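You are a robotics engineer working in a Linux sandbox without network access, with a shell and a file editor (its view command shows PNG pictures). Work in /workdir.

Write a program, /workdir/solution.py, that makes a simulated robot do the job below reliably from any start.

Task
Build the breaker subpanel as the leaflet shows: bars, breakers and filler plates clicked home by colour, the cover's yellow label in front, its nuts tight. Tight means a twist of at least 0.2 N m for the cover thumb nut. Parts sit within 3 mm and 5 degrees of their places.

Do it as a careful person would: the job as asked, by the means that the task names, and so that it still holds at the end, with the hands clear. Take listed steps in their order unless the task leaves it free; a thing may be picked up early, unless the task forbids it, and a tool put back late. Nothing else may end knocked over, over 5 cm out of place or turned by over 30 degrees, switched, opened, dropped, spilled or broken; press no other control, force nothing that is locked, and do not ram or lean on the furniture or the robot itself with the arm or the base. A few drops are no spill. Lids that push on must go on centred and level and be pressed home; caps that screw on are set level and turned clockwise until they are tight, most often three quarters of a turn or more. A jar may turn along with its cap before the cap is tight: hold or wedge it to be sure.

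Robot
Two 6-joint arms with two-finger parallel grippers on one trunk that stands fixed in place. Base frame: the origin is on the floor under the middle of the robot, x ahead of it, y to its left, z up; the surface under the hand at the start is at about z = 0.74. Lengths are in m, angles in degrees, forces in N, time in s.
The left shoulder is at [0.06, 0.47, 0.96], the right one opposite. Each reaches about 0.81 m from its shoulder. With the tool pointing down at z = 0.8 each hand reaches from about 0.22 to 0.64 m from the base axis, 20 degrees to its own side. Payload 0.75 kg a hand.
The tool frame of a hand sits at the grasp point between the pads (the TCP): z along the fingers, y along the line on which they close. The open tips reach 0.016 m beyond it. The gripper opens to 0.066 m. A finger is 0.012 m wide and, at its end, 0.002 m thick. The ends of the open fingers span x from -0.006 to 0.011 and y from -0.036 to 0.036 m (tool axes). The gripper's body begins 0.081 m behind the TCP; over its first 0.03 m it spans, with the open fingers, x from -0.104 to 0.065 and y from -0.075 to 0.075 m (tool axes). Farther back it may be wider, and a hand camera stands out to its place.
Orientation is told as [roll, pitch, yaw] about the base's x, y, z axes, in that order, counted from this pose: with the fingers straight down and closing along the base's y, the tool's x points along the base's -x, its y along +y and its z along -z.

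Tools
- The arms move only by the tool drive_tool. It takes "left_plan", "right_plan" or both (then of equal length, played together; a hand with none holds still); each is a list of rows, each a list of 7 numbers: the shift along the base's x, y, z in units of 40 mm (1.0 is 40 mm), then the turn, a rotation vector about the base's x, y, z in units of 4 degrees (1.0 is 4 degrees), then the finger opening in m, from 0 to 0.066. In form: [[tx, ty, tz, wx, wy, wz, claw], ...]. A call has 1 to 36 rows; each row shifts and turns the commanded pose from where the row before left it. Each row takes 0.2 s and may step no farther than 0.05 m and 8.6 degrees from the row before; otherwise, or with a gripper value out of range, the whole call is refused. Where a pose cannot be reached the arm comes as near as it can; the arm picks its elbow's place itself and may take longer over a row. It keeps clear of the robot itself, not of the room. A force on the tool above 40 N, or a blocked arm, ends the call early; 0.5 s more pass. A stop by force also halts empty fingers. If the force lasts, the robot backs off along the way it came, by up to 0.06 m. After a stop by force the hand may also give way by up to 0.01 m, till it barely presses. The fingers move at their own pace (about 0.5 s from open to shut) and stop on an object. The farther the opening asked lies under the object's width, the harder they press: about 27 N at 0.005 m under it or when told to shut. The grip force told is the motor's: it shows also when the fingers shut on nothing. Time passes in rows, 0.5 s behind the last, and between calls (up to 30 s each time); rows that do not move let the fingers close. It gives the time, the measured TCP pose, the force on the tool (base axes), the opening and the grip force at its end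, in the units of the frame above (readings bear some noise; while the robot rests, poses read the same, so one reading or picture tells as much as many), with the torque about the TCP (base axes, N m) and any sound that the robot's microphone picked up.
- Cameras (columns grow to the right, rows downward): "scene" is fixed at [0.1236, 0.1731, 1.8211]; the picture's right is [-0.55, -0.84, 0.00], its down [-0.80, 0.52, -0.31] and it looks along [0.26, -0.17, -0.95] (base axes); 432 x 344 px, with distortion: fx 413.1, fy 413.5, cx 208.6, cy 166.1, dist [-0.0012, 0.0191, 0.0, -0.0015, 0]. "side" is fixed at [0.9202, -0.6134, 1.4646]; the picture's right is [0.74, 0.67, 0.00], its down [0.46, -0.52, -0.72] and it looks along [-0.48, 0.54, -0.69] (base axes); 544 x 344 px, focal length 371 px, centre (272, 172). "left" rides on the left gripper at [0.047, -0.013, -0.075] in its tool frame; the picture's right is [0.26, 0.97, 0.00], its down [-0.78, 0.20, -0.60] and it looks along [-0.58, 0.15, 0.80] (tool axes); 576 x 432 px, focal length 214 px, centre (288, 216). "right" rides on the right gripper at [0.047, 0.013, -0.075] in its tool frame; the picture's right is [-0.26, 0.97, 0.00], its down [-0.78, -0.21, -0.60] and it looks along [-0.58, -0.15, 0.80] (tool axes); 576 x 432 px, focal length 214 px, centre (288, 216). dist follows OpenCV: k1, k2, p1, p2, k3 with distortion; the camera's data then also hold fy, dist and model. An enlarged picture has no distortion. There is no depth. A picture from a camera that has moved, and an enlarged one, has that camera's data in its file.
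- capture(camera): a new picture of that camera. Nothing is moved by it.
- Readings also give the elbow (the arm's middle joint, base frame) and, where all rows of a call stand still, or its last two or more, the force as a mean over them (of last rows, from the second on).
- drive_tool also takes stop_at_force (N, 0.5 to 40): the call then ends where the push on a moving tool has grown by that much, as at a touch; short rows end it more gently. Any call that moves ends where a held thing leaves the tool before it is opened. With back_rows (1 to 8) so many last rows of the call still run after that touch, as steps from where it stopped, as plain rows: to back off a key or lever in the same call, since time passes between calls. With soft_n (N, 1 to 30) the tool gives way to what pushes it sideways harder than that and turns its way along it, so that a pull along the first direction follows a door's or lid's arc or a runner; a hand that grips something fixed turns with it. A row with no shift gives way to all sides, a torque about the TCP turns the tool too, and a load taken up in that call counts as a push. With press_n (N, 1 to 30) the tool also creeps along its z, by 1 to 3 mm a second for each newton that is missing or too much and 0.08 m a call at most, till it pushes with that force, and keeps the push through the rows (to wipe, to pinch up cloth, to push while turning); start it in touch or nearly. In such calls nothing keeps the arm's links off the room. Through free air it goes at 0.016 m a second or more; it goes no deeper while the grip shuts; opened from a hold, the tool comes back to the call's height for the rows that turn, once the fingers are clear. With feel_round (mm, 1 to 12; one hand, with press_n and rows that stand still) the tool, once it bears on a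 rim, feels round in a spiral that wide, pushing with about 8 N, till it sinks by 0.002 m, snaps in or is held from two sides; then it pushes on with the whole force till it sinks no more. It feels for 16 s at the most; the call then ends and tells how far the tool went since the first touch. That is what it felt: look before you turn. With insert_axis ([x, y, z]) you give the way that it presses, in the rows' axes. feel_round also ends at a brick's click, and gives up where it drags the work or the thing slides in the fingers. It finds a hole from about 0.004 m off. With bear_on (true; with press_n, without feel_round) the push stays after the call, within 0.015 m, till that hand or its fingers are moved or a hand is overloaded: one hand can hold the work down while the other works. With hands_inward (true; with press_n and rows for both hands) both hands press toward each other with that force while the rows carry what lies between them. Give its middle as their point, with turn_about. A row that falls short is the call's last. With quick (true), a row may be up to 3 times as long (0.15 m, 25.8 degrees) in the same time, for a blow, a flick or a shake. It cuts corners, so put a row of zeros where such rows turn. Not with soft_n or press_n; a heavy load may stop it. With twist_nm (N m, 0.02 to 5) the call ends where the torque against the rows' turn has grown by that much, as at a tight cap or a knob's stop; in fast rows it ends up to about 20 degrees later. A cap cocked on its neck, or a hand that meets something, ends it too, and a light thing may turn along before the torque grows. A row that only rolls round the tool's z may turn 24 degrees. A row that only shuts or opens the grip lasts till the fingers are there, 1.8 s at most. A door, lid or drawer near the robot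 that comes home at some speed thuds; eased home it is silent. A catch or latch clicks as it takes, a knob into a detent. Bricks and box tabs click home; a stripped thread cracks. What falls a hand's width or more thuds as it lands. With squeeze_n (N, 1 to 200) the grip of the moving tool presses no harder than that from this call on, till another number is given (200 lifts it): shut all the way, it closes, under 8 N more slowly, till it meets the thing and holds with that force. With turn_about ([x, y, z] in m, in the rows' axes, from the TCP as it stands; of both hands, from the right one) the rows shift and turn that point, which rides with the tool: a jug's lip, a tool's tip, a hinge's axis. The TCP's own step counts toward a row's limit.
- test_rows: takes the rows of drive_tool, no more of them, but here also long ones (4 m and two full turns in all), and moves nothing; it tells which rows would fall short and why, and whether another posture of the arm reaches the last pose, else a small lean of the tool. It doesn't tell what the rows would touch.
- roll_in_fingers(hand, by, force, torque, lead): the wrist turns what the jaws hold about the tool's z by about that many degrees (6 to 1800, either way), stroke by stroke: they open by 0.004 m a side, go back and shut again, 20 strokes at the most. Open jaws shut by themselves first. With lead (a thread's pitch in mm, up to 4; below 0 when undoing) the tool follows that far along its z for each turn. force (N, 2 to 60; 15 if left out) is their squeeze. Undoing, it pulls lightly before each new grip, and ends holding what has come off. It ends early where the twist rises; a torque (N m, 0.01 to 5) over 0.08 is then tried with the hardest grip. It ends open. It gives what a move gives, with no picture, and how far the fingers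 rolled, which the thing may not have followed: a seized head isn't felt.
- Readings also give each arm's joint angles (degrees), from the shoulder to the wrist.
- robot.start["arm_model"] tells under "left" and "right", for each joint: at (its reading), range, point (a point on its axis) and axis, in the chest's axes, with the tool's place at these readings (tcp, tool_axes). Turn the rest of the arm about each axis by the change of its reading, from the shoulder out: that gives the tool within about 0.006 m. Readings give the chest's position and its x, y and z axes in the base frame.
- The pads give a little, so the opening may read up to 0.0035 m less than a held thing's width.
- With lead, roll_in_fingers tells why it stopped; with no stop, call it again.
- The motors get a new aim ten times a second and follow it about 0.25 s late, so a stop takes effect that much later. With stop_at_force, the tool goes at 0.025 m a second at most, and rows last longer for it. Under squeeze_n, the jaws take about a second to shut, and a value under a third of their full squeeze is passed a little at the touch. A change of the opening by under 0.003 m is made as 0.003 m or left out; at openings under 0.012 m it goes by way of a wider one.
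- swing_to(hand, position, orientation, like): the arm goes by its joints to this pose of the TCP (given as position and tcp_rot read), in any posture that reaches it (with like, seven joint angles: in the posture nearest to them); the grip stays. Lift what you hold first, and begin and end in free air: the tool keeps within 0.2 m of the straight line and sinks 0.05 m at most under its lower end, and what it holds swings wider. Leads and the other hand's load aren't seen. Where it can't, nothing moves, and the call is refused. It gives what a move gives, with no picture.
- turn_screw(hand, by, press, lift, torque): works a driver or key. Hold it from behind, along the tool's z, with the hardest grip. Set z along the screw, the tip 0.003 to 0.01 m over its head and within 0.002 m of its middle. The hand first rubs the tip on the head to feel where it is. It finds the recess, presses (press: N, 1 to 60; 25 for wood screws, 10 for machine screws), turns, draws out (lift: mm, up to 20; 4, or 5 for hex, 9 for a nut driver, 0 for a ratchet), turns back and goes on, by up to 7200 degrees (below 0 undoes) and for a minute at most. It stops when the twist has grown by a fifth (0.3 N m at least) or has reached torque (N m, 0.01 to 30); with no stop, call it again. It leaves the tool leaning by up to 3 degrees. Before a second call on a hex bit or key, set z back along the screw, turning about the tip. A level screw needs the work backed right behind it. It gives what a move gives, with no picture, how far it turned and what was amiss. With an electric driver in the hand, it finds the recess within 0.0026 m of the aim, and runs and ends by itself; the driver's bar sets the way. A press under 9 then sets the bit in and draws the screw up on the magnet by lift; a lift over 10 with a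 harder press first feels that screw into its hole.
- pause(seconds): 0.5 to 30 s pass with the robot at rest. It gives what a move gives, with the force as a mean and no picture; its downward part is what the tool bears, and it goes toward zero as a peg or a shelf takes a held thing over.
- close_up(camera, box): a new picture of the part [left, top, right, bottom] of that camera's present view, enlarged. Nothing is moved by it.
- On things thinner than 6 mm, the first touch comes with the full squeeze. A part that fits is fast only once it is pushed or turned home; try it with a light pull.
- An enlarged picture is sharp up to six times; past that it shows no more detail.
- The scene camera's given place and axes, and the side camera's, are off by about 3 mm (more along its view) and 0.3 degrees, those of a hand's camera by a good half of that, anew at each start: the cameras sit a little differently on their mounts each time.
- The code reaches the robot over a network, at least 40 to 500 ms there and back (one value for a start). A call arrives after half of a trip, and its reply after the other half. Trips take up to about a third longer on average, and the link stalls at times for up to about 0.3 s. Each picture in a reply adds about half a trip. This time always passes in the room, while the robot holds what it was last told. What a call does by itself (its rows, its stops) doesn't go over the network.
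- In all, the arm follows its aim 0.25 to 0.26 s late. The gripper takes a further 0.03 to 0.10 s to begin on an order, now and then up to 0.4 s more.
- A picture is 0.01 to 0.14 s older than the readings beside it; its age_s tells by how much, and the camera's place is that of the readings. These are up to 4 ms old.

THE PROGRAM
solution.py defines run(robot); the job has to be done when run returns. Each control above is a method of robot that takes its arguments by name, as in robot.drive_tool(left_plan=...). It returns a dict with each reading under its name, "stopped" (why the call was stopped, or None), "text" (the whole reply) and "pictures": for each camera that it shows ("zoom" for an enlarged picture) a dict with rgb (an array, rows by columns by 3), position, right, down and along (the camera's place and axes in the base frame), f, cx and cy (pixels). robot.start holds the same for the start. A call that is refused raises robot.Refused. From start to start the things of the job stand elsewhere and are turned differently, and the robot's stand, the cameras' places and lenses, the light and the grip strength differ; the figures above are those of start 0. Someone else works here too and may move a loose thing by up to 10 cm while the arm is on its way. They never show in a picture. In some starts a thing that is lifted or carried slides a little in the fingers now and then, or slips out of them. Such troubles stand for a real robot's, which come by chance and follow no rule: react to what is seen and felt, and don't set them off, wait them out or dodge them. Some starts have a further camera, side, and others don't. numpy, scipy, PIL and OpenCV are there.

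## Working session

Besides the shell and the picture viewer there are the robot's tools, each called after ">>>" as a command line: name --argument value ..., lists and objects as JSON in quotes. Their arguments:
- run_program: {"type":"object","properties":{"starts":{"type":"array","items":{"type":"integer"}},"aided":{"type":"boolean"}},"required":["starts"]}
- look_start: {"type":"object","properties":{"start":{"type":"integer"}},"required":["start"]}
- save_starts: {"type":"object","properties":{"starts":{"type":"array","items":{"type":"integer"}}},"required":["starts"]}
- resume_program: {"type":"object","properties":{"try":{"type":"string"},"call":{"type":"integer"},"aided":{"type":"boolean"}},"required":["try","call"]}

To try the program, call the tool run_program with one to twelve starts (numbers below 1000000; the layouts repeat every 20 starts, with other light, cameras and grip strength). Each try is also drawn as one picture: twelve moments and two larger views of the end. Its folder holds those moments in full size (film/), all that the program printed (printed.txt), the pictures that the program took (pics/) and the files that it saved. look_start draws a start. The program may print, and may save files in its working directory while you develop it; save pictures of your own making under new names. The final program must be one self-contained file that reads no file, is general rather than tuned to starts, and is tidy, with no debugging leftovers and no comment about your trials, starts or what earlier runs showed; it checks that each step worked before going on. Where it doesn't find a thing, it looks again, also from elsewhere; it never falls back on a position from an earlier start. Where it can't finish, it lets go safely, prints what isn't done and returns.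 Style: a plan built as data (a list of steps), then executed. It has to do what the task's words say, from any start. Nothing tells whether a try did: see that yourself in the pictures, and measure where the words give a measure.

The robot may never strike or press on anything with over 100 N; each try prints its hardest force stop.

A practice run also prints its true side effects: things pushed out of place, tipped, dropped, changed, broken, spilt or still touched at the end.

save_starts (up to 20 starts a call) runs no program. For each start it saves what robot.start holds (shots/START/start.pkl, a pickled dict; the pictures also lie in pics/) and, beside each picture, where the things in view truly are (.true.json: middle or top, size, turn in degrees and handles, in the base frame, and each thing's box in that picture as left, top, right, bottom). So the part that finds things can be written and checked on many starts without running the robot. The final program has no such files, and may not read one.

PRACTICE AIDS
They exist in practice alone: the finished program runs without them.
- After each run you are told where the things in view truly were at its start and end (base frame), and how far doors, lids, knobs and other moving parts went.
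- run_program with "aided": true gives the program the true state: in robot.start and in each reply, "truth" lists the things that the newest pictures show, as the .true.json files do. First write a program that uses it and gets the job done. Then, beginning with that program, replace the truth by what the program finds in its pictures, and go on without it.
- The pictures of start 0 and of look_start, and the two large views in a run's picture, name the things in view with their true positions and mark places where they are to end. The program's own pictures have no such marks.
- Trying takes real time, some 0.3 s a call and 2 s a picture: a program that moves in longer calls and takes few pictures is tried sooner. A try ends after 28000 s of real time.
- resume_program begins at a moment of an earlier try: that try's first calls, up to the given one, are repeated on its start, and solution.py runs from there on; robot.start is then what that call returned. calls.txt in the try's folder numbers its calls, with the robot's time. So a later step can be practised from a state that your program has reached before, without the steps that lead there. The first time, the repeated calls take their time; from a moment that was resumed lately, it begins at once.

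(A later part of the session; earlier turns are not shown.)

```bash
cd /workdir; cat src/a_head.py src/b_solids.py src/g_hand.py
```

```text
"""Builds the breaker subpanel: bars, main breaker, two rows of breakers, cover, nuts and filler plates.

The arms' own readings are off by millimetres and degrees, so every fine move is steered by the hand's camera:
solid models of the box and of the parts are fitted to the edges in its pictures.
"""
from collections import Counter, namedtuple
from copy import copy
from functools import cache

import cv2
import numpy as np
from scipy.optimize import linear_sum_assignment
from scipy.spatial.transform import Rotation

MM = 0.001
X, Y, Z = np.eye(3)


# ---------------------------------------------------------------- poses

def unit(v):
    v = np.asarray(v, float)
    return v / np.linalg.norm(v, axis=-1, keepdims=True)


def turn(axis, degrees):
    return Rotation.from_rotvec(unit(axis) * np.radians(degrees)).as_matrix()


def pose(place=(0, 0, 0), axes=np.eye(3)):
    T = np.eye(4)
    T[:3, :3], T[:3, 3] = axes, place
    return T


def inv(T):
    return pose(-T[:3, :3].T @ T[:3, 3], T[:3, :3].T)


def apply(T, points):
    return np.asarray(points, float) @ T[:3, :3].T + T[:3, 3]


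def shifted(T, by):
    return pose(by) @ T


def rotvec(R):
    return Rotation.from_matrix(R[:3, :3]).as_rotvec()


def nudged(T, twist, about=None):
    """T shifted by twist[:3] and turned by the rotation vector twist[3:] about a point (its origin if none)."""
    about = T[:3, 3] if about is None else about
    R = Rotation.from_rotvec(twist[3:]).as_matrix()
    return pose(about + twist[:3] - R @ about, R) @ T


def gap(A, B):
    """The twist that takes pose A to pose B."""
    return np.concatenate([B[:3, 3] - A[:3, 3], rotvec(B[:3, :3] @ A[:3, :3].T)])


def between(A, B, share):
    return nudged(A, gap(A, B) * share)


def degrees_apart(a, b):
    return np.degrees(np.arccos(np.clip(unit(a) @ unit(b), -1, 1)))


def heading(v):
    return np.degrees(np.arctan2(v[1], v[0]))


def wrapped(angle, period=360):
    return (angle + period / 2) % period - period / 2


# ---------------------------------------------------------------- solid models

SIDES = 16


class Solid:
    """A convex body between two polygons with as many corners (in mm). Smooth ones have no creases at their sides."""

    def __init__(self, low, high, colour, smooth=False, trusted=True):
        n = len(low)
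        self.corners = np.vstack([low, high]) * MM
        faces = [list(range(n)), list(range(n, 2 * n))] + [[i, (i + 1) % n, n + (i + 1) % n, n + i] for i in range(n)]
        planes = []
        for face in faces:
            ring = self.corners[face]
            normal = unit(np.cross(ring - ring.mean(0), np.roll(ring, -1, 0) - ring.mean(0)).sum(0))
            normal *= np.sign(normal @ (ring.mean(0) - self.corners.mean(0)))
            planes.append([*normal, (ring @ normal).max()])
        self.planes = np.array(planes)
        self.edges = np.array([e for i in range(n) for e in (
            (i, (i + 1) % n, 0, 2 + i, 0), (n + i, n + (i + 1) % n, 1, 2 + i, 0),
            (i, n + i, 2 + (i - 1) % n, 2 + i, int(smooth)))])
        self.colour, self.trusted = np.array(colour, float), trusted

    def moved(self, T):
        twin = copy(self)
        normals = self.planes[:, :3] @ T[:3, :3].T
        twin.corners = apply(T, self.corners)
        twin.planes = np.column_stack([normals, self.planes[:, 3] + normals @ T[:3, 3]])
        return twin


def prism(outline, axis, span, colour, **kind):
    """An outline in the two other axes, drawn out along the given axis."""
    return Solid(*[np.insert(np.array(outline, float), axis, end, axis=1) for end in span], colour, **kind)


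def block(xs, ys, zs, colour, **kind):
    return prism([(xs[0], ys[0]), (xs[1], ys[0]), (xs[1], ys[1]), (xs[0], ys[1])], 2, zs, colour, **kind)


def disc(middle, radius, zs, colour, axis=2, sides=SIDES, **kind):
    a = np.arange(sides) * 2 * np.pi / sides
    radius = radius * 2 / (1 + np.cos(np.pi / sides))
    return prism(np.stack([np.cos(a), np.sin(a)], 1) * radius + middle, axis, zs, colour, smooth=True, **kind)


def around(middle, size):
    return middle - size / 2, middle + size / 2


def cast(eye, rays, solids):
    """For rays from one eye: depth, colour and normal of the first of the (solid, pose) pairs that each one meets."""
    depth = np.full(len(rays), np.inf)
    colour, normal = np.zeros((len(rays), 3)), np.zeros((len(rays), 3))
    ahead = unit(rays)
    for solid, T in solids:
        corners = apply(T, solid.corners) - eye
        middle = corners.mean(0)
        size = ((corners - middle) ** 2).sum(1).max()
        near = np.flatnonzero(middle @ middle - np.maximum(ahead @ middle, 0) ** 2 <= size)
        if not len(near):
            continue
        normals = solid.planes[:, :3] @ T[:3, :3].T
        rate = rays[near] @ normals.T
        rate[np.abs(rate) < 1e-12] = 1e-12
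        t = (solid.planes[:, 3] + normals @ (T[:3, 3] - eye)) / rate
        entries = np.where(rate < 0, t, -np.inf)
        entry = entries.max(1)
        hit = (entry <= np.where(rate > 0, t, np.inf).min(1)) & (entry > 0) & (entry < depth[near])
        which = near[hit]
        depth[which], colour[which], normal[which] = entry[hit], solid.colour, normals[entries[hit].argmax(1)]
    return depth, colour, normal


def placed(solids, T):
    return [(solid, T) for solid in solids]



# ---------------------------------------------------------------- one hand: moves and looks in the box's frame

WIDEST = 66.0
PLAY = np.radians([0.11, 0.81, 0.37, 0.15, 0.19, 0.18])
STIFFNESS, ARM_WEIGHT = np.array([72.0, 280, 410, 25, 140, 20]), 11.8
DOUBT = np.concatenate([np.array([8, 8, 5]) * MM, np.radians([1.2, 0.4, 0.6, 2.5, 2, 2.5]),
                        np.array([1.2, 1.2, 2.5]) * MM, np.radians([0.2] * 3)])
LEFT_OVER = np.concatenate([np.full(3, 0.7 * MM), np.radians([0.15] * 3)])


def moved_to(point, origin):
    """Takes a twist about the origin to the same twist about the point."""
    M = np.eye(6)
    M[:3, 3:] = np.cross(np.eye(3), point - origin).T
    return M


def both(R):
    return np.kron(np.eye(2), R[:3, :3])


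def own(twist):
    return nudged(np.eye(4), twist)


def eased(path):
    """The postures of a path after its first, slowing down into the last."""
    return [*path[1:-1], *[path[-2] + (path[-1] - path[-2]) * share for share in (0.6, 0.9, 1)]]


def waypoints(poses, step):
    """Poses along the straight ways through these, at most a step or 8 degrees apart."""
    path = [poses[0]]
    for start, end in zip(poses, poses[1:]):
        way = gap(start, end)
        rows = int(max(np.linalg.norm(way[:3]) / step, np.degrees(np.linalg.norm(way[3:])) / 8)) + 1
        path += [between(start, end, (i + 1) / rows) for i in range(rows)]
    return path


def drive(moves, **options):
    """Drives one hand or both through their joints' aims, a row for each (more where the step is long)."""
    plans = {hand.side + "_plan": [] for hand in moves}
    for aims in zip(*moves.values()):
        steps = []
        for hand, q in zip(moves, aims):
            last, hand.aim, hand.aimed = hand.aim, hand.command(q), q
            steps.append(gap(last, hand.aim) / np.repeat([0.04, np.radians(4)], 3))
        parts = int(max(max(np.linalg.norm(step[:3]) / 1.22, np.linalg.norm(step[3:]) / 2.14) for step in steps)) + 1
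        for hand, plan, step in zip(moves, plans.values(), steps):
            plan += [[*(step / parts).tolist(), hand.opening * MM]] * parts
    for first in range(0, len(plan), 36):
        reading = hand.robot.drive_tool(**{name: plan[first:first + 36] for name, plan in plans.items()}, **options)
        if reading.get("heard") or reading["stopped"] or "out of reach" in reading["text"]: note("   heard/stopped", reading.get("heard"), reading["stopped"], [l[:150] for l in reading['text'].splitlines() if 'reach' in l])  #dev
        for hand in moves:
            hand.reading, hand.sounds = reading, hand.sounds + str(reading.get("heard") or "")
            hand.tracked &= "out of reach" not in reading["text"]
            if reading["stopped"]:
                hand.lose_track()
        if reading["stopped"]:
            return False
    return True


class Hand:
    """An arm with what its camera has taught about it: offsets of its base, its joints and the camera's mount."""

    def __init__(self, robot, side, base):
        self.robot, self.side, self.base = robot, side, base
        self.chain = Chain(robot.start, side)
        self.reading = robot.start
        self.lens = inv(self.told) @ View(robot.start["pictures"][side]).told
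        self.error, self.covariance, self.rest = np.zeros(len(DOUBT)), np.diag(DOUBT ** 2), np.eye(4)
        self.opening, self.sounds, self.burden, self.bias = WIDEST, "", 0.0, np.zeros(6)
        self.lose_track()

    @property
    def told(self):
        axes = Rotation.from_euler("xyz", self.reading[self.side + "_tcp_rot"], degrees=True).as_matrix()
        return pose(self.reading[self.side + "_position"], axes @ DOWN)

    @property
    def width(self):
        return self.reading[self.side + "_gripper_width"] / MM

    @property
    def root(self):
        return shifted(self.base, self.error[:3])

    @property
    def joints(self):
        return self.chain.inverse(self.told) + self.error[3:9]

    @property
    def tool(self):
        return self.forward(self.joints)

    @property
    def camera(self):
        return self.tool @ self.lens @ own(self.error[9:])

    def forward(self, q):
        return self.root @ self.chain.forward(q) @ self.rest

    def inverse(self, T):
        return self.chain.inverse(inv(self.root) @ T @ inv(self.rest))

    def stretch(self, T):
        return self.chain.stretch(inv(self.root) @ T)

    def jacobian(self, q, point):
        return both(self.root) @ self.chain.jacobian(q, apply(inv(self.root), point))

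    # ------------------------------------------------ moving

    def command(self, q):
        """The pose to command for the joints to be aimed at these angles, in spite of their offsets and their sag."""
        tool, axes, points = self.chain.links(q)
        sag = (ARM_WEIGHT * np.cross(axes, points[3] - points) + self.burden * np.cross(axes, tool[:3, 3] - points))[:, 2]
        return self.chain.forward(q - self.error[3:9] + sag / STIFFNESS + self.bias)

    def lose_track(self):
        """At the start and after a stop, the commanded pose can only be guessed from the readings."""
        self.aimed, self.lag, self.tracked = self.joints, np.zeros(6), False
        self.aim = self.command(self.aimed)

    def regain_track(self):
        angles = Rotation.from_matrix(self.aim[:3, :3] @ DOWN).as_euler("xyz", degrees=True)
        try:
            self.reading = self.robot.swing_to(hand=self.side, position=self.aim[:3, 3].tolist(), orientation=angles.tolist(),
                                               like=list(self.reading[self.side + "_joint angles"]))
            self.tracked = not self.reading["stopped"]
        except self.robot.Refused:
            pass

    def ahead(self, postures, free):
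        """Aims for these postures, each joint's ahead of it by its friction."""
        aims, last = [], self.joints if free else self.aimed - self.lag
        for q in postures:
            self.lag = np.clip(self.lag + 20 * (q - last), -PLAY, PLAY)
            aims.append(q + self.lag)
            last = q
        return aims

    def play(self, postures, free=True, **options):
        """Goes through these postures. Moves that are `free` of touch teach what the joints fall short by."""
        done = drive({self: self.ahead(postures, free)}, **options)
        if done and free and self.tracked:
            short = self.aimed - self.joints
            if np.abs(short - self.lag).max() > 0.015: note('      short', np.degrees(short - self.lag), 'n', len(postures), 's %.3f' % self.stretch(self.tool), np.degrees(self.bias))  #dev
            moved = np.abs(self.lag) >= PLAY
            self.bias += 0.1 * np.clip(short - self.lag, -0.01, 0.01) * moved * (self.burden == 0)
            self.lag = np.where(moved, self.lag, np.clip(short, -PLAY, PLAY))
        return done

    def swing(self, start, end, pace=1.0):
        """Postures on the way from one to another, joint by joint."""
        poses = [self.forward(q) for q in np.linspace(start, end, 9)]
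        steps = np.array([gap(A, B) for A, B in zip(poses, poses[1:])])
        rows = 8 * max(np.linalg.norm(steps[:, :3], axis=1).max() / 0.04,
                       np.degrees(np.linalg.norm(steps[:, 3:], axis=1)).max() / 7.5) / pace
        return np.linspace(start, end, int(rows) + 2)

    def travel(self, T, relief, load=np.zeros((0, 3)), pace=1.0):
        """Swings to a tool pose, in an arch if need be. `load` has the corners of what is held, in the tool's frame."""
        if not self.tracked:
            self.regain_track()
        points = np.vstack([*gripper_points(WIDEST), load])
        path = self.swing(self.joints, self.inverse(T), pace)
        rooms = [relief.room(apply(self.forward(q), points), 2) for q in path[[0, -1]]]
        for degrees in range(0, 45, 3):
            arch = path - np.outer(np.sqrt(np.abs(np.sin(np.linspace(0, np.pi, len(path))))), np.radians([0, degrees, 0, 0, 0, 0]))
            if min(relief.room(apply(self.forward(q), points), 2) for q in arch) >= min(0.012, min(rooms) - 2 * MM):
                break
        return self.play(eased(arch))

    def glide(self, *poses, step=0.02, free=True, **options):
        """Goes straight through these tool poses."""
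        start = self.tool if free else self.forward(self.aimed - self.lag)
        return self.play(eased([self.inverse(T) for T in waypoints([start, *poses], step)]), free, **options)

    def land(self, T, slack):
        """Comes down on a tool pose, anew if the tips miss it: joints with friction can't make tiny corrections."""
        for allowance in (1, 1, 1.5, 2):
            if not self.glide(T):
                return False
            note("land", (apply(self.tool, TIP) - apply(T, TIP)) / MM)  #dev
            if np.linalg.norm(apply(self.tool, TIP) - apply(T, TIP)) < slack * allowance:
                return True
            self.glide(shifted(T, Z * 0.02))
        return False

    def grip(self, opening, **options):
        self.opening = opening
        drive({self: [self.aimed] * 2}, **options)

    def ease(self):
        """Takes the push off whatever the tool bears on."""
        self.lag = np.zeros(6)
        drive({self: [self.joints] * 2})

    def press(self, point, forces, sideways=np.zeros(3)):
        """Pushes down at a point with one force after another, not letting it drift, till something snaps."""
        rest, trim = self.joints, np.zeros(6)
        slopes = self.jacobian(rest, point)
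        for force in forces:
            aim = rest + trim + slopes[:3].T @ (sideways - force * Z) / STIFFNESS + PLAY * [0, 1, 0, 0, 0, 0]
            free = drive({self: [(self.aimed + aim) / 2, aim]})
            drift = slopes @ (self.joints - rest)
            note("press", force, drift[:3] / MM, np.degrees(drift[3:]), "F", np.array(self.reading[self.side + "_contact_force"]), self.sounds, self.reading["stopped"] or "")  #dev
            if "snap" in self.sounds or not free:
                break
            trim -= 0.8 * np.linalg.solve(slopes, drift * [1, 1, 0, 1, 1, 1])
        return "snap" in self.sounds

    # ------------------------------------------------ looking

    def picture(self, box=None):
        if box is None:
            view = View(self.robot.capture(camera=self.side)["pictures"][self.side])
        else:
            view = View(self.robot.close_up(camera=self.side, box=box)["pictures"]["zoom"])
        self.place(view)
        return view

    def place(self, view):
        """Gives a picture just taken its camera's best known place."""
        view.frame = self.tool @ self.lens @ own(self.error[9:]) @ inv(self.told @ self.lens) @ view.told

    def slopes(self, about):
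        """How the camera's pose (a twist about a point) changes with the offsets and with the unexplained rest."""
        camera, tool = self.camera, self.tool
        return np.hstack([np.eye(6, 3), self.jacobian(self.joints, about), moved_to(about, camera[:3, 3]) @ both(camera),
                          moved_to(about, tool[:3, 3]) @ both(tool)])

    def spread(self):
        n = len(DOUBT)
        covariance = np.diag(np.concatenate([np.zeros(n), LEFT_OVER ** 2]))
        covariance[:n, :n] = self.covariance
        return covariance

    def learn(self, slopes, off, noise):
        prior = self.spread()
        gain = prior @ slopes.T @ np.linalg.inv(slopes @ prior @ slopes.T + noise)
        change, n = gain @ off, len(DOUBT)
        self.error, self.rest = self.error + change[:n], own(change[n:])
        self.covariance = (prior - gain @ slopes @ prior)[:n, :n]

    def register(self, view, solids, others):
        """Fits the box with what is fixed in it to the picture, and learns from that where the hand truly is."""
        self.rest = np.eye(4)
        self.place(view)
        about = view.eye + view.frame[:3, 2] * 0.15
        slopes = self.slopes(about)
        free = np.linalg.cholesky(slopes @ self.spread() @ slopes.T + np.diag((2 * LEFT_OVER) ** 2))
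        found = fit([view], solids, np.eye(4), free, others, about)
        note("   look share %.2f n %d" % (found.share, found.count), (apply(found.T, about) - about) / MM)  #dev
        good = found.share > 0.45 and found.count > 60
        if good:
            off = np.concatenate([apply(inv(found.T), about) - about, -rotvec(found.T)])
            self.learn(slopes, off, 0.3 * found.covariance)
            self.place(view)
        return good
```

```bash
cd /workdir; cat src/h_plan.py
```

```text
# ---------------------------------------------------------------- grasps, and routes from one grasp to the next

REACH, FULL_REACH, CARRY = 0.596, 0.603, 0.092
LEANS = (-50, -40, -25, -10, 0, 10, 20, 30, 35, 40, 45, 50, 55, 60)


@cache
def gripper_points(opening):
    """Points on the gripper in the tool's frame: on the fingers' ends, and on the rest."""
    def shell(corners, steps):
        low, high = corners.reshape(2, 4, 3)
        rings = low + np.linspace(0, 1, steps[0])[:, None, None] * (high - low)
        shares = np.linspace(0, 1, steps[1], endpoint=False)[:, None, None, None]
        return (rings + shares * (np.roll(rings, -1, 1) - rings)).reshape(-1, 3)
    fingers = np.vstack([shell(solid.corners, (11, 4) if k % 3 == 0 else (3, 4)) for k, solid in enumerate(finger_model(opening))])
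    body = [block((-28, 32), (-76, 76), (-111, -81), BLACK), block((32, 66), (-28, 28), (-97, -70), BLACK),
            block((-105, -28), (-27, 27), (-150, -100), BLACK), block((-30, 45), (-35, 35), (-215, -111), BLACK)]
    ends = fingers[:, 2] > -0.02
    return fingers[ends], np.vstack([fingers[~ends], *[shell(solid.corners, (2, 7)) for solid in body]])


class Relief:
    """The height of everything on the bench, millimetre by millimetre, widened by three margins."""
    CORNER, SHAPE, MARGINS = np.array([-0.6, -0.8]), (1000, 1600), (2, 4, 8)

    def __init__(self, parts, base):
        heights = np.full(self.SHAPE, -BOARD_THICK * MM, np.float32)
        stand = block((-300, 205), (-620, 620), (0, 835), BLACK)
        leaflet = block((190, 400), (-400, 400), (0, 260), BLACK)
        pairs = placed([*BOX, *BENCH, leaflet], np.eye(4)) + solids_of(parts) + [(stand, base)]
        for corners in sorted((apply(T, solid.corners) for solid, T in pairs), key=lambda c: c[:, 2].max()):
            cv2.fillConvexPoly(heights, cv2.convexHull(self.cells(corners)[:, ::-1].copy()), float(corners[:, 2].max()))
        self.heights = heights
        self.widened = [cv2.dilate(heights, cv2.getStructuringElement(cv2.MORPH_ELLIPSE, (2 * m + 1,) * 2)) for m in self.MARGINS]

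    def cells(self, points):
        return np.rint((points[:, :2] - self.CORNER) / MM).astype(np.int32)

    def under(self, points, heights):
        return heights[tuple(np.clip(self.cells(points), 0, np.array(self.SHAPE) - 1).T)]

    def room(self, points, margin):
        return (points[:, 2] - self.under(points, self.widened[margin])).min()

    def crowding(self, T, opening):
        """The cost of having the gripper here: none with room to spare, infinite if it would touch something."""
        ends, rest = [apply(T, points) for points in gripper_points(opening)]
        if self.room(ends, 0) < 0.5 * MM or self.room(rest, 1) < 4 * MM:
            return np.inf
        return 1.5 * (self.room(ends, 1) < 0.5 * MM) + 1.5 * (self.room(rest, 2) < 8 * MM)


class Grasp:
    """A tool pose in a part's frame: the tips lie `depth` past a point, closing along one axis and leaning about it."""

    def __init__(self, point, closing, down, lean, depth, width, cost, spare):
        axes = np.stack([np.cross(closing, down), closing, down], 1) @ turn(Y, -lean)
        self.T = pose(np.array(point) * MM, axes) @ pose(Z * depth * MM - TIP)
        self.width, self.opening, self.release, self.cost = width, min(width + spare, WIDEST), width + 6, cost


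@cache
def grasps(kind):
    def family(point, closing, down, depth, width, cost=0.0, leans=LEANS, spare=13):
        return [Grasp(point, closing, down, lean, depth, width, cost, spare) for lean in leans]

    def both_ways(point, closing, *rest, **more):
        return family(point, closing, *rest, **more) + family(point, -closing, *rest, **more)

    erecting = (-70, -60, -50, -45, -40, -30, 30, 40, 45, 50, 60, 70)
    if kind == "breaker":
        across = [g for s in BOTH for angle, width in ((14, 13.4), (34, 14.3))
                  for g in family((0, 0, 66), turn(Z, angle * s) @ Y, -Z, 4, width, 5, LEANS[7:])]
        return (family((0, 0, 66), Y, -Z, 4, 12) + across + family((0, 0, 52.5), X, -Z, 4, 43.4, 1, erecting + (0, 15))
                + [g for s in BOTH for g in both_ways((13 * s, 3, 29), Z, -Y, 5, 57.6, 4, leans=(0, 25))])
    if kind == "main":
        return (family((0, 0, 66), Y, -Z, 4, 38.1) + family((0, 0, 52.5), X, -Z, 4, 43.4, 1, erecting + (0, 15))
                + [g for s in BOTH for g in both_ways((13 * s, 15, 29), Z, -Y, 5, 57.6, 4, leans=(0, 25))])
    if kind == "bar":
        return (family((0, 0, 11.5), Y, -Z, 1, 12.3)
                + [g for x in (0, -25, 25) for g in both_ways((x, 0, 8), Z, -Y, 0, 16.3, abs(x) / 10, (0, 20), 9)])
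    if kind == "nut":
        return family((0, 0, 10), Y, -Z, 4, 25.6, leans=LEANS[4:])
    if kind == "filler":
        return family((0, 0, 26), Y, -Z, 4, 11.8) + family((0, 0, 26), X, -Z, 4, 31.4, 3)
    if kind == "cover":
        return both_ways((0, 0, 1), X, -Z, 6, 39.2, spare=9)
    return family((0, 0, 12), Y, -Z, 4, 11.7)


@cache
def symmetries(kind):
    return [pose(axes=turn(Z, angle)) for angle in range(0, 360, {"cover": 360, "rib": 180, "nut": 15}.get(kind, 180))]


def strain(hand, T, reach=REACH):
    """How awkward a tool pose is for the arm: infinite if it can't take it."""
    stretch = hand.stretch(T)
    if stretch > reach or T[2, 2] > -0.3:
        return np.inf
    q, limits = hand.inverse(T), hand.chain.limits
    spare = np.degrees(np.minimum(q - limits[:, 0], limits[:, 1] - q)).min()
    if spare < 2.3 or q[4] < 0.3:
        return np.inf
    return np.sum(np.square([max(stretch - 0.55, 0) / 0.02, max(8 - spare, 0) / 4, degrees_apart(T[:3, 2], -Z) / 29,
                             q[3] / 1.6, q[5] / 2.5]))


def lifted(part, T):
    """How far a part at this pose must rise to pass over everything."""
    return Z * max(CARRY - apply(T, part.corners)[:, 2].min(), 0.04)


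def withdrawn(tool):
    """A leaning tool drawn back on the level: its upper finger rolls a tilted bar onto its foot."""
    return shifted(tool, -unit(tool[:3, 2] * [1, 1, 0]) * 16 * MM)


class Stop:
    """A pose that a part passes on its route. It may be let go at a `tilt` from which it falls into that pose."""

    def __init__(self, part, T, relief, tilt=np.eye(4), cost=0.0):
        self.part, self.T, self.relief, self.tilt, self.cost = part, T, relief, tilt, cost
        self.rise, self.known = lifted(part, T), {}

    def best(self, hand, grasp, putting):
        """The cost of holding the part here with this grasp, and the best of its equal poses for that."""
        key = hand, grasp, putting
            self.known[key] = np.inf, None
            for S in symmetries(self.part.kind):
                T = self.T @ S @ self.tilt if putting else self.T @ S
                tool = T @ grasp.T
                cost = strain(hand, tool)
                if cost < self.known[key][0] and strain(hand, shifted(tool, self.rise), FULL_REACH) < np.inf:
                    if putting and self.tilt[2, 2] < 1:
                        opened = withdrawn(tool), grasp.width
                    else:
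                        opened = tool, grasp.release if putting else grasp.opening
                    cost += self.cost + max(self.relief.crowding(tool, grasp.width), self.relief.crowding(*opened))
                    if cost < self.known[key][0]:
                        self.known[key] = cost, T


class Hop:
    """One hand takes the part at one pose and puts it at another. `then` is the pose that it ends in."""

    def __init__(self, hand, grasp, start, end=None, then=None, last=False):
        self.hand, self.grasp, self.start, self.end, self.then, self.last = hand, grasp, start, end, then, last


def free_stops(part, relief):
    """Poses on free stretches of the board, between the arms and near the part, for setting it down on the way."""
    ways = [(rest, period, np.eye(4)) for rest, period in rests(part.kind, part.colour)[:1 if part.upright else 2]]
    if part.kind == "bar" and not part.upright:
        ways[0] = *ways[0][:2], nudged(np.eye(4), [0, 0, 0, np.radians(37), 0, 0], -Y * 6 * MM)
    spots = []
    for x in (-0.19, -0.175, -0.16, -0.145, -0.12, -0.06, 0.0):
        for y in np.arange(-0.44, 0.37, 0.04):
            stops = []
            for rest, period, tilt in ways:
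                corners = apply(rest, part.corners)
                low, high = corners.min(0), corners.max(0)
                foot = np.stack(np.meshgrid(*np.linspace(low, high, 9).T[:2], 0), -1).reshape(-1, 3) - (low + high) / 2
                for yaw in range(0, period, 30):
                    spot = pose((x, y, 0), turn(Z, yaw))
                    free = relief.under(apply(spot, foot), relief.widened[2]).max() < MM
                    if free and relief.under(apply(spot, foot * 0.6), relief.heights).min() > -MM:
                        T = spot @ shifted(rest, -(low + high) / 2 * [1, 1, 0])
                        stops.append(Stop(part, T, relief, tilt, 3 * np.linalg.norm(spot[:2, 3] - part.middle[:2])))
            if stops:
                spots.append((np.array([x, y]), stops))
    chosen = []
    for centre, count in (((-0.17, 0.0), 10), (part.middle[:2], 18)):
        for place, stops in sorted(spots, key=lambda spot: np.linalg.norm(spot[0] - centre)):
            if len(chosen) < count and all(np.linalg.norm(place - other) > 0.029 for other, _ in chosen):
                chosen.append((place, stops))
    return [stop for _, stops in chosen for stop in stops]


def stroke(hand, nut, relief):
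    """The grasp, and the run of headings (clockwise), over which this hand turns the nut best."""
    runs = []
    for grasp in grasps("nut"):
        run, last = [], None
        for yaw in np.arange(720, 0, -7.5):
            T = pose(nut.T[:3, 3], turn(Z, yaw)) @ grasp.T
            q = hand.inverse(T)
            able = strain(hand, T) + relief.crowding(T, grasp.opening) < np.inf
            run = run + [yaw] if able and run and np.abs(q - last).max() < 0.5 else [yaw] * int(able)
            last = q
            runs.append((min(len(run) * 7.5, 240) - degrees_apart(T[:3, 2], -Z), grasp, run))
    _, grasp, run = max(runs, key=lambda way: way[0] + len(way[2]) / 1000)
    spare = max(len(run) - 33, 0) // 2
    return grasp, run[spare:len(run) - spare]


HOP_COST = 9.0


def route(part, goal, hands, relief, most):
    """The cost of the cheapest route of at most so many hops to the goal, and its first hop."""
    end, options = Stop(part, goal, relief), [(hand, grasp) for hand in hands for grasp in grasps(part.kind)]
    reached, stops, best = [(0.0, Stop(part, part.T, relief), None)], None, (np.inf, None)
    for hops in range(1, most + 1):
        holding = []
        for hand, grasp in options:
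            cost, T, first = min(((sum_ + stop.best(hand, grasp, False)[0], stop.best(hand, grasp, False)[1], first)
                                  for sum_, stop, first in reached), key=lambda way: way[0], default=(np.inf, None, None))
            if cost < np.inf:
                holding.append((cost + HOP_COST + grasp.cost, hand, grasp, T, first))
        for cost, hand, grasp, start, first in holding:
            more, T = end.best(hand, grasp, True)
            if cost + 2 * more < best[0]:
                best = cost + 2 * more, first or Hop(hand, grasp, start, T, T, last=True)
        if hops == most or not holding or best[0] < min(way[0] for way in holding) + HOP_COST + 8:
            break
        stops, reached = stops or free_stops(part, relief), []
        for stop in stops:
            cost, hand, grasp, start, first = min(holding, key=lambda way: way[0] + stop.best(way[1], way[2], True)[0])
            more, T = stop.best(hand, grasp, True)
            if more < np.inf:
                reached.append((cost + more, stop, first or Hop(hand, grasp, start, T, T @ inv(stop.tilt))))
    return best
```

```bash
cd /workdir; cat src/i_job.py; cat dev1.py devtools.py
```

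```text
# ---------------------------------------------------------------- the plan

Step = namedtuple("Step", "kind colour place")


def seat(x, y, z):
    return pose(np.array([x, y, z]) * MM)


PLAN = [
    Step("bar", "white", seat(0, HOLDER, HOLDER_FLOOR + 1)),
    Step("bar", "green", seat(0, -HOLDER, HOLDER_FLOOR + 1)),
    Step("main", "yellow", seat(ROW, 2.5 * PITCH, PAN + 1)),
    *[Step("breaker", colour, seat(ROW, (1 - k) * PITCH, PAN + 1))
      for k, colour in enumerate(["red", "red", "green", "blue"])],
    *[Step("breaker", colour, seat(-ROW, (3 - k) * PITCH, PAN + 1))
      for k, colour in enumerate(["blue", "red", "blue", "green", "red", "blue"])],
    Step("cover", "steel", seat(0, 0, RIM)),
    *[Step("nut", "silver", seat(i * STUD[0], j * STUD[1], RIM + SHEET + 1)) for i in BOTH for j in BOTH],
    *[Step("filler", "orange", seat(i * ROW, -3 * PITCH, RIM + SHEET - 4)) for i in (1, -1)],
]

# How high over its seat a part first meets its guides, and how far it keeps off its neighbour till then (mm).
ENTRY = {"bar": (6, 0), "main": (10, 0), "breaker": (10, 5), "cover": (17, 0), "nut": (14, 0), "filler": (6, 4)}
CALIBRATION = [((-0.14, 0.06, 0.16), 5, -20), ((-0.06, 0.12, 0.15), 25, -80), ((-0.1, 0.03, 0.15), 35, 5)]
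WEIGHTS = {"cover": 4.0}
PUSHES = (4, 8, 12, 15, 18, 21, 24, 27, 30, 30)


# ---------------------------------------------------------------- the job

class Setback(Exception):
    """Something has gone wrong that a new look may mend."""


def leaning(place, lean, towards):
    """A tool pose whose fingers point down, tilted by `lean` towards a heading."""
    return pose(place, turn(Z, towards) @ turn(Y, -lean) @ DOWN)


def spiral(radius):
    """Level offsets that wind out to this radius in two turns, and end in the middle again."""
    return [turn(Z, 45 * k) @ X * radius * (k % 17) / 16 for k in range(1, 18)]


class Job:
    def __init__(self, robot):
        self.overview = Overview(robot, "scene")
        self.hands = [Hand(robot, side, self.overview.base) for side in ("left", "right")]
        self.parts, self.parked, self.taught = [], set(), set()
        self.wanted = [(step.kind, step.colour) for step in PLAN]

    # ------------------------------------------------ knowing where things are

    def relief(self, without=None):
        return Relief([part for part in self.parts if part is not without], self.overview.base)

    def scenery(self, hand, without=None):
        return (placed(BOX + BENCH, np.eye(4)) + placed(finger_model(hand.width), hand.tool)
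                + solids_of(part for part in self.parts if part is not without))

    def park(self, hand):
        if hand not in self.parked:
            outward = 55 if hand.side == "left" else -55
            place = hand.chain.shoulder + turn(Z, outward) @ X * 0.24 + Z * 0.06
            hand.travel(hand.root @ leaning(place, 0, outward), self.relief())
            self.parked.add(hand)

    def begin(self):
        for hand in self.hands:
            self.park(hand)
        if not self.overview.find_box():
            return False
        for hand in self.hands:
            hand.base = self.overview.base
        self.take_stock()
        return True

    def take_stock(self):
        """Checks with the fixed camera that the loose parts are where they were, and finds those that are not."""
        for hand in self.hands:
            self.park(hand)
        views = self.overview.tiles()
        known = [part for part in self.parts if part.home or still_there(views, part, self.parts)]
        missing = list((Counter(self.wanted) - Counter((part.kind, part.colour) for part in known)).elements())
        self.parts = known + survey(views, missing, known)
        note("stock: searched", missing[:3], len(missing), "have", len(self.parts), [(str(p), p.upright, p.middle[:2] / MM) for p in self.parts[len(known):]][:3])  #dev

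    def call(self, hand):
        """Gets the other arm out of the way. At its first call, the hand learns its offsets from looks at the box."""
        for other in self.hands:
            if other is not hand:
                self.park(other)
        self.parked.discard(hand)
        if hand not in self.taught:
            mirror, hand.opening, sights = 1 if hand.side == "left" else -1, WIDEST, 0
            for place, lean, towards in CALIBRATION * 2:
                T = leaning(np.multiply(place, (1, mirror, 1)), lean, towards * mirror)
                while hand.stretch(T) > 0.575:
                    T = shifted(T, unit(apply(hand.root, hand.chain.shoulder) - T[:3, 3]) * [0.01, 0.01, 0])
                hand.travel(T, self.relief())
                sights += self.look(hand)[1]
                if sights == len(CALIBRATION):
                    self.taught.add(hand)
                    return
            raise Setback(f"the {hand.side} hand does not see the box")

    def look(self, hand, part=None, held=None):
        """A picture from the hand, placed by the box and what is fitted in it; and whether that was seen well."""
        if held is not None:
            part.T = hand.tool @ held
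        view = hand.picture()
        landmarks = BOX + [solid.moved(T) for solid, T in solids_of(p for p in self.parts if p.home and p is not part)]
        others = (placed(BENCH, np.eye(4)) + placed(finger_model(hand.width), hand.tool)
                  + solids_of(p for p in self.parts if not p.home or p is part))
        placed_well = hand.register(view, landmarks, others)
        keep(view, hand, self.parts, part)  #dev
        return view, placed_well

    def sight(self, hand, part, free):
        """Looks at a part that lies still, and corrects its pose. Tells whether it is about where it was thought."""
        view, _ = self.look(hand)
        found = fit([view], part.solids, part.T, free, self.scenery(hand, part), part.middle, 4)
        likeness = resemblance(view, Part(part.kind, part.colour, found.T), self.scenery(hand, part))
        note("sight", part, "share %.2f n %d like %.2f" % (found.share, found.count, likeness), gap(part.T, found.T)[:3] / MM, np.degrees(gap(part.T, found.T)[3:]))  #dev
        keep(None, hand, [Part(part.kind, part.colour, found.T)], None); truly(hand, part)  #dev
        if found.share + likeness < 0.85 or found.count < 12:
            return False
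        part.T = found.T
        return True

    def in_hand(self, hand, part, held):
        """Looks at the part between the fingers and gives its pose in the tool's frame."""
        view, _ = self.look(hand, part, held)
        for shift, degrees in ((1.5, 3), (4, 9)):
            found = fit([view], part.solids, hand.tool @ held, freedom(shift, degrees), self.scenery(hand, part),
                        apply(hand.tool, TIP), 4)
            g = gap(hand.tool @ held, found.T)  #dev
            note("in hand share %.2f n %d" % (found.share, found.count), g[:3] / MM, np.degrees(g[3:]), "at", found.T[:3, 3] / MM, np.degrees(rotvec(found.T)), "w %.1f" % hand.width)  #dev
            keep(None, hand, [Part(part.kind, part.colour, found.T)], None); truly(hand, part)  #dev
            if found.share > 0.4:
                return inv(hand.tool) @ found.T
        return held

    # ------------------------------------------------ moving parts

    def choose(self, step):
        """The part for this step that is easiest to bring there, and the first hop of its route."""
        spare = [part for part in self.parts if not part.home and (part.kind, part.colour) == step[:2]]
        if step.kind == "cover" and spare:
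            return spare[0], self.perch(spare[0])
        spare.sort(key=lambda part: (not part.upright, np.linalg.norm(part.middle[:2] - (-0.17, 0))))
        ways = [(*route(part, step.place, self.hands, self.relief(part), 1), part) for part in spare]
        for part in spare:
            if min(way[0] for way in ways) > (26 if part is spare[0] else 1000):
                ways.append((*route(part, step.place, self.hands, self.relief(part), 4), part))
        cost, hop, part = min(ways, key=lambda way: way[0], default=(np.inf, None, None))
        if hop is None:
            raise Setback("no way to it" if spare else "not found")
        note("\nHOP", part, "UL"[not part.upright], "cost %.0f" % cost, hop.hand.side, "w", hop.grasp.width, "lean %.0f %.0f" % tuple(degrees_apart((T @ hop.grasp.T)[:3, 2], -Z) for T in (hop.start, hop.end)), hop.start[:3, 3] / MM, hop.end[:3, 3] / MM, "t", hop.hand.reading["clock"])  #dev
        return part, hop

    def perch(self, cover):
        """The hop that lays the cover on the breakers' toggles, where both hands reach its ribs."""
        relief = self.relief(cover)
        ways = [route(cover, seat(-33, y, PAN + 69.4), self.hands, relief, 1) for y in (0, -15, -30, -40, -48)]
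        hop = min(ways, key=lambda way: way[0] - (way[1].end[1, 3] * 100 if way[1] else 0))[1]
        if hop is None:
            raise Setback("no way to it")
        note("\nHOP cover", [round(w[0], 1) for w in ways], hop.hand.side, "lean %.0f" % degrees_apart(hop.grasp.T[:3, 2], -Z), hop.end[:3, 3] / MM, hop.hand.reading["clock"])  #dev
        return hop

    def fetch(self, part, hop):
        """Takes the part up, and gives its pose in the tool's frame."""
        hand, grasp, part.T = hop.hand, hop.grasp, hop.start
        self.call(hand)
        hand.opening, rise = grasp.opening, lifted(part, hop.start)
        hand.travel(shifted(part.T @ grasp.T, rise), self.relief())
        hand.glide(shifted(part.T @ grasp.T, Z * 0.028))
        if not self.sight(hand, part, freedom([3, 3, 1], [0.4, 0.4, 0 if part.kind == "nut" else 3])):
            raise Setback("it is not where it was")
        if not hand.land(part.T @ grasp.T, 1.8 * MM):
            raise Setback("the fingers do not get to it")
        held = inv(hand.tool) @ part.T
        hand.grip(0)
        note("gripped %.1f" % hand.width, "expected", grasp.width)  #dev
        if abs(hand.width - grasp.width) > 3:
            hand.grip(grasp.opening)
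            raise Setback("the fingers have missed it")
        held[1, 3] = inv(grasp.T)[1, 3]
        hand.burden = WEIGHTS.get(part.kind, 0.0)
        note("F0", np.array(hand.reading[hand.side + "_contact_force"]))  #dev
        up = shifted(hand.tool, rise)
        hand.glide(up)
        note("lifted", gap(up, hand.tool)[:3] / MM, np.degrees(gap(up, hand.tool)[3:]), "F", np.array(hand.reading[hand.side + "_contact_force"]), "w %.1f" % hand.width)  #dev
        return held

    def bring(self, part, hop, held, above):
        """Carries the part to a pose above its destination and looks how it sits in the fingers."""
        hand, level = hop.hand, above[2, 3] - hop.end[2, 3]
        hover = shifted(above, lifted(part, hop.end) - Z * level) @ inv(held)
        hand.travel(hover, self.relief(part), apply(held, part.corners))
        self.check_grip(hop)
        hand.glide(above @ inv(held))
        return self.in_hand(hand, part, held)

    def check_grip(self, hop):
        if hop.hand.width < hop.grasp.width - 4:
            raise Setback("it has slipped out")

    def leave(self, hand, part, opening):
        hand.burden = 0.0
        hand.ease()
        hand.grip(opening)
        hand.glide(shifted(hand.tool, Z * 0.028), step=0.01)

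    def set_down(self, part, hop, held):
        hand = hop.hand
        held = self.bring(part, hop, held, shifted(hop.end, Z * 0.02))
        hand.glide(shifted(hop.end, -Z * MM) @ inv(held), step=0.007, free=False)
        note("set", gap(hop.end, hand.tool @ held)[:3] / MM)  #dev
        if hop.end[2, 2] < hop.then[2, 2] - 0.1:
            hand.grip(hand.width + 4)
            hand.glide(shifted(withdrawn(hand.tool), -Z * MM), step=0.004, free=False)
            hand.glide(shifted(hand.tool, Z * 0.03))
        else:
            self.leave(hand, part, hop.grasp.release)
        part.T = hop.then
        if not self.sight(hand, part, freedom([3, 3, 1], [0.4, 0.4, 0 if part.kind == "nut" else 3])):
            raise Setback("it does not stand as it was put")

    def insert(self, part, hop, held):
        """Lowers the part into its guides. Gives its pose in the tool's frame."""
        hand, goal = hop.hand, hop.end
        entry, aside = np.array(ENTRY[part.kind]) * MM
        above = shifted(goal, (0, -aside, entry + 0.018))
        held = self.bring(part, hop, held, above)
        for attempt in range(4):
            hand.land(shifted(goal, Z * (entry + 3 * MM)) @ inv(held), 2 * MM)
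            hand.glide(shifted(goal, -Z * 2 * MM) @ inv(held), step=0.005, free=False)
            note("lowered", gap(goal, hand.tool @ held)[:3] / MM, np.degrees(gap(goal, hand.tool @ held)[3:]))  #dev
            if (hand.tool @ held)[2, 3] - goal[2, 3] > entry - 3 * MM:
                hand.glide(*[shifted(goal, offset - Z * 2 * MM) @ inv(held) for offset in spiral(3 * MM)], free=False)
                note("wiggled", gap(goal, hand.tool @ held)[:3] / MM)  #dev
            if (hand.tool @ held)[2, 3] - goal[2, 3] < entry - 3 * MM:
                return held
            hand.glide(above @ inv(held))
            held = self.in_hand(hand, part, held)
        raise Setback("it does not go in")

    def click(self, part, hop, held):
        hand = hop.hand
        hand.sounds = ""
        held = self.insert(part, hop, held)
        snapped = hand.press(apply(hand.tool, TIP), PUSHES)
        part.T = hand.tool @ held
        self.leave(hand, part, hop.grasp.release)
        self.sight(hand, part, freedom(2, 2))
        note("RESULT", part, snapped, gap(hop.end, part.T)[:3] / MM, np.degrees(gap(hop.end, part.T)[3:]))  #dev
        part.home, part.T = True, hop.end

    def do(self, step):
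        for attempt in range(7):
            try:
                part, hop = self.choose(step)
                held = self.fetch(part, hop)
                if not hop.last:
                    self.set_down(part, hop, held)
                else:
                    {"cover": self.cover, "nut": self.nut}.get(part.kind, self.click)(part, hop, held)
                self.rise(hop.hand)
                if part.home:
                    return True
            except Setback as setback:
                print(f"{step.colour} {step.kind}: {setback}; looking again")
                for hand in self.hands:
                    self.rise(hand)
                self.take_stock()
        return False

    def rise(self, hand):
        height = apply(hand.tool, TIP)[2]
        if height < CARRY:
            hand.glide(shifted(hand.tool, Z * (CARRY + 0.01 - height)))

    def cover(self, part, hop, held):
        self.set_down(part, hop, held)
        self.rise(hop.hand)
        self.lower_cover(part, PLAN[13].place)

    def lower_cover(self, part, goal):
        """Both hands take the cover by its ribs and lower it over the studs and the breakers."""
        holds = {}
        for hand, side in zip(self.hands, (1, -1)):
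            if hand not in self.taught:
                self.call(hand)
            options = [seat(0, side * RIB, 0) @ grasp.T for grasp in grasps("rib")]
            holds[hand] = min(options, key=lambda T: strain(hand, shifted(part.T @ T, Z * 0.03)) + strain(hand, goal @ T))
        for hand, hold in holds.items():
            self.parked.discard(hand)
            hand.opening = 28
            hand.travel(shifted(part.T @ hold, Z * 0.03), self.relief())
            if not self.sight(hand, part, freedom(2, [1.5, 1.5, 1])):
                raise Setback("it is not where it was")
        for hand, hold in holds.items():
            if not hand.land(part.T @ hold, 2 * MM):
                raise Setback("the fingers do not get to it")
        held = {hand: inv(hand.tool) @ part.T for hand in holds}
        for hand in holds:
            hand.grip(0)
            hand.burden, held[hand][1, 3] = WEIGHTS["cover"] / 2, inv(holds[hand])[1, 3]
            note("rib %.1f" % hand.width)  #dev

        def carry(*poses, step=0.006):
            path = waypoints([part.T, *poses], step)
            drive({hand: hand.ahead(eased([hand.inverse(T @ inv(held[hand])) for T in path]), False) for hand in held})
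            part.T = poses[-1]
            note("carried", [gap(part.T, hand.tool @ held[hand])[:3] / MM for hand in held])  #dev
            return max((hand.tool @ held[hand] @ seat(0, side * RIB, 0))[2, 3] for hand, side in zip(held, (1, -1))) - goal[2, 3]

        above = shifted(goal, Z * 0.036)
        for attempt in range(3):
            carry(shifted(part.T, Z * (above[2, 3] - part.T[2, 3])), above)
            for hand in held:
                held[hand] = self.in_hand(hand, part, held[hand])
            part.T, low = above, shifted(goal, -Z * 3 * MM)
            height = carry(low, step=0.004)
            if height > 5 * MM:
                height = carry(*[shifted(low, offset) for offset in spiral(4 * MM)])
            if height < 5 * MM:
                break
        for hand in held:
            hand.burden = 0.0
            hand.ease()
            hand.grip(28)
        part.T = goal
        for hand in held:
            hand.glide(shifted(hand.tool, Z * 0.04))
            self.sight(hand, part, freedom(2, 1))
            note("RESULT", part, gap(goal, part.T)[:3] / MM, np.degrees(gap(goal, part.T)[3:]))  #dev
        part.home, part.T = True, goal

    def nut(self, part, hop, held):
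        hand = hop.hand
        held = self.insert(part, hop, held)
        part.T = hand.tool @ held
        self.leave(hand, part, hop.grasp.release)
        self.sight(hand, part, freedom(2, [2, 2, 0]))
        note("RESULT", part, gap(hop.end, part.T)[:3] / MM, np.degrees(gap(hop.end, part.T)[3:]))  #dev
        grasp, yaws = stroke(hand, part, self.relief(part))
        note("stroke", yaws[0], yaws[-1], degrees_apart(grasp.T[:3, 2], -Z))  #dev
        poses = [pose([*hop.end[:2, 3], hop.end[2, 3] + 6 * MM], turn(Z, yaw)) @ grasp.T for yaw in yaws]
        hand.travel(shifted(poses[0], Z * 0.028), self.relief())
        hand.glide(poses[0])
        turned = 0
        while turned < 2400:
            sunk = -Z * turned / 360 * 0.8 * MM
            path = [shifted(T, sunk) for T in poses]
            hand.grip(grasp.width - 5)
            hand.glide(*path[1:], free=False)
            note("turned %.0f w %.1f" % (turned, hand.width), (apply(hand.tool, TIP) - apply(path[-1], TIP)) / MM, "M", hand.reading[hand.side + "_wrist_torque"], hand.reading[hand.side + "_grip_force"], hand.reading["clock"])  #dev
            hand.grip(grasp.width + 9)
            hand.glide(*path[-2::-1], free=False)
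            turned += yaws[0] - yaws[-1]
        part.T = shifted(hop.end, Z * MM)
        self.sight(hand, part, freedom([0.5, 0.5, 1.5], [1, 1, 0]))
        part.home = True


def run(robot):
    job = Job(robot)
    if not job.begin():
        print("Not done: the box was not found.")
        return
    for step in PLAN:
        if not job.do(step):
            print(f"Not done: {step.colour} {step.kind}")
def run(robot):
    s=startno();job=Job(Spy(robot))
    try:
        job.begin()
        for step in PLAN:
            if not job.do(step):
                print('Not done',step[:2])
                if step.kind=='cover': break
            pickle.dump([(p.kind,p.colour,p.T,p.home) for p in job.parts],open('parts.pkl','wb'))
    except Exception: note(traceback.format_exc())


# ---- dev tools
import os,pickle,time,traceback
np.set_printoptions(precision=1,suppress=True,linewidth=220,floatmode='fixed')
cv2.setNumThreads(1)
_print=print
def note(*a):
    with open('log.txt','a') as f: _print(*a,file=f)
def print(*a): note('PRINT',*a);_print(*a)
def startno(): return int(os.getcwd().split('start')[-1])
KEPT=[]
def keep(view,hand,parts,part):
    if view is None:
        KEPT[-1]['fits']+=[(p.kind,p.colour,p.T) for p in parts]
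    else:
        KEPT.append(dict(rgb=view.rgb,f=view.f,centre=view.centre,frame=view.frame,tool=hand.tool,side=hand.side,width=hand.width,error=hand.error.copy(),parts=[(p.kind,p.colour,p.T,p.home) for p in parts],fits=[]));note('   [pic %d t %.0f]'%(len(KEPT)-1,hand.reading['clock']))
    os.makedirs('kept',exist_ok=True);pickle.dump(KEPT[-1],open('kept/%03d.pkl'%(len(KEPT)-1),'wb'))
    if len(KEPT)>1: KEPT[-2]=None
OFF={0:(0,0),6:(0,0),12:(0,0),16:(0,0),4:(0,-.05),9:(0,-.05),14:(0,-.05),17:(0,-.05),18:(0,-.05),3:(.05,0),11:(.05,0),13:(.05,0),5:(.05,-.05),1:(.1,0),19:(.1,0),2:(.05,.05),7:(.05,.05),8:(0,.1),10:(0,.05),15:(.05,.1)}
TRUTH=[]
class Spy:
    def __init__(s,r): s.r=r;s.start=r.start;s.Refused=r.Refused
    def __getattr__(s,n):
        def f(**k):
            a=getattr(s.r,n)(**k)
            if a.get('truth'): TRUTH[:]=a['truth']['things'] if isinstance(a['truth'],dict) else a['truth']
            return a
        return f
def truly(hand,part):
    if TRUTH:
        o=OFF[startno()%20];K=np.array([.49+o[0],.005+o[1],.752])
        t=min(TRUTH,key=lambda t:np.linalg.norm(t.get('centre',9)-K-part.middle))
        if np.linalg.norm(t['centre']-K-part.middle)<.04: note('      TRUE',t['name'],(t['centre']-K)/MM,'yaw',t['yaw'],'tilt',t['tilt'],'foot %.0f'%((t['foot_top_z'][0]-.752)/MM))
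```

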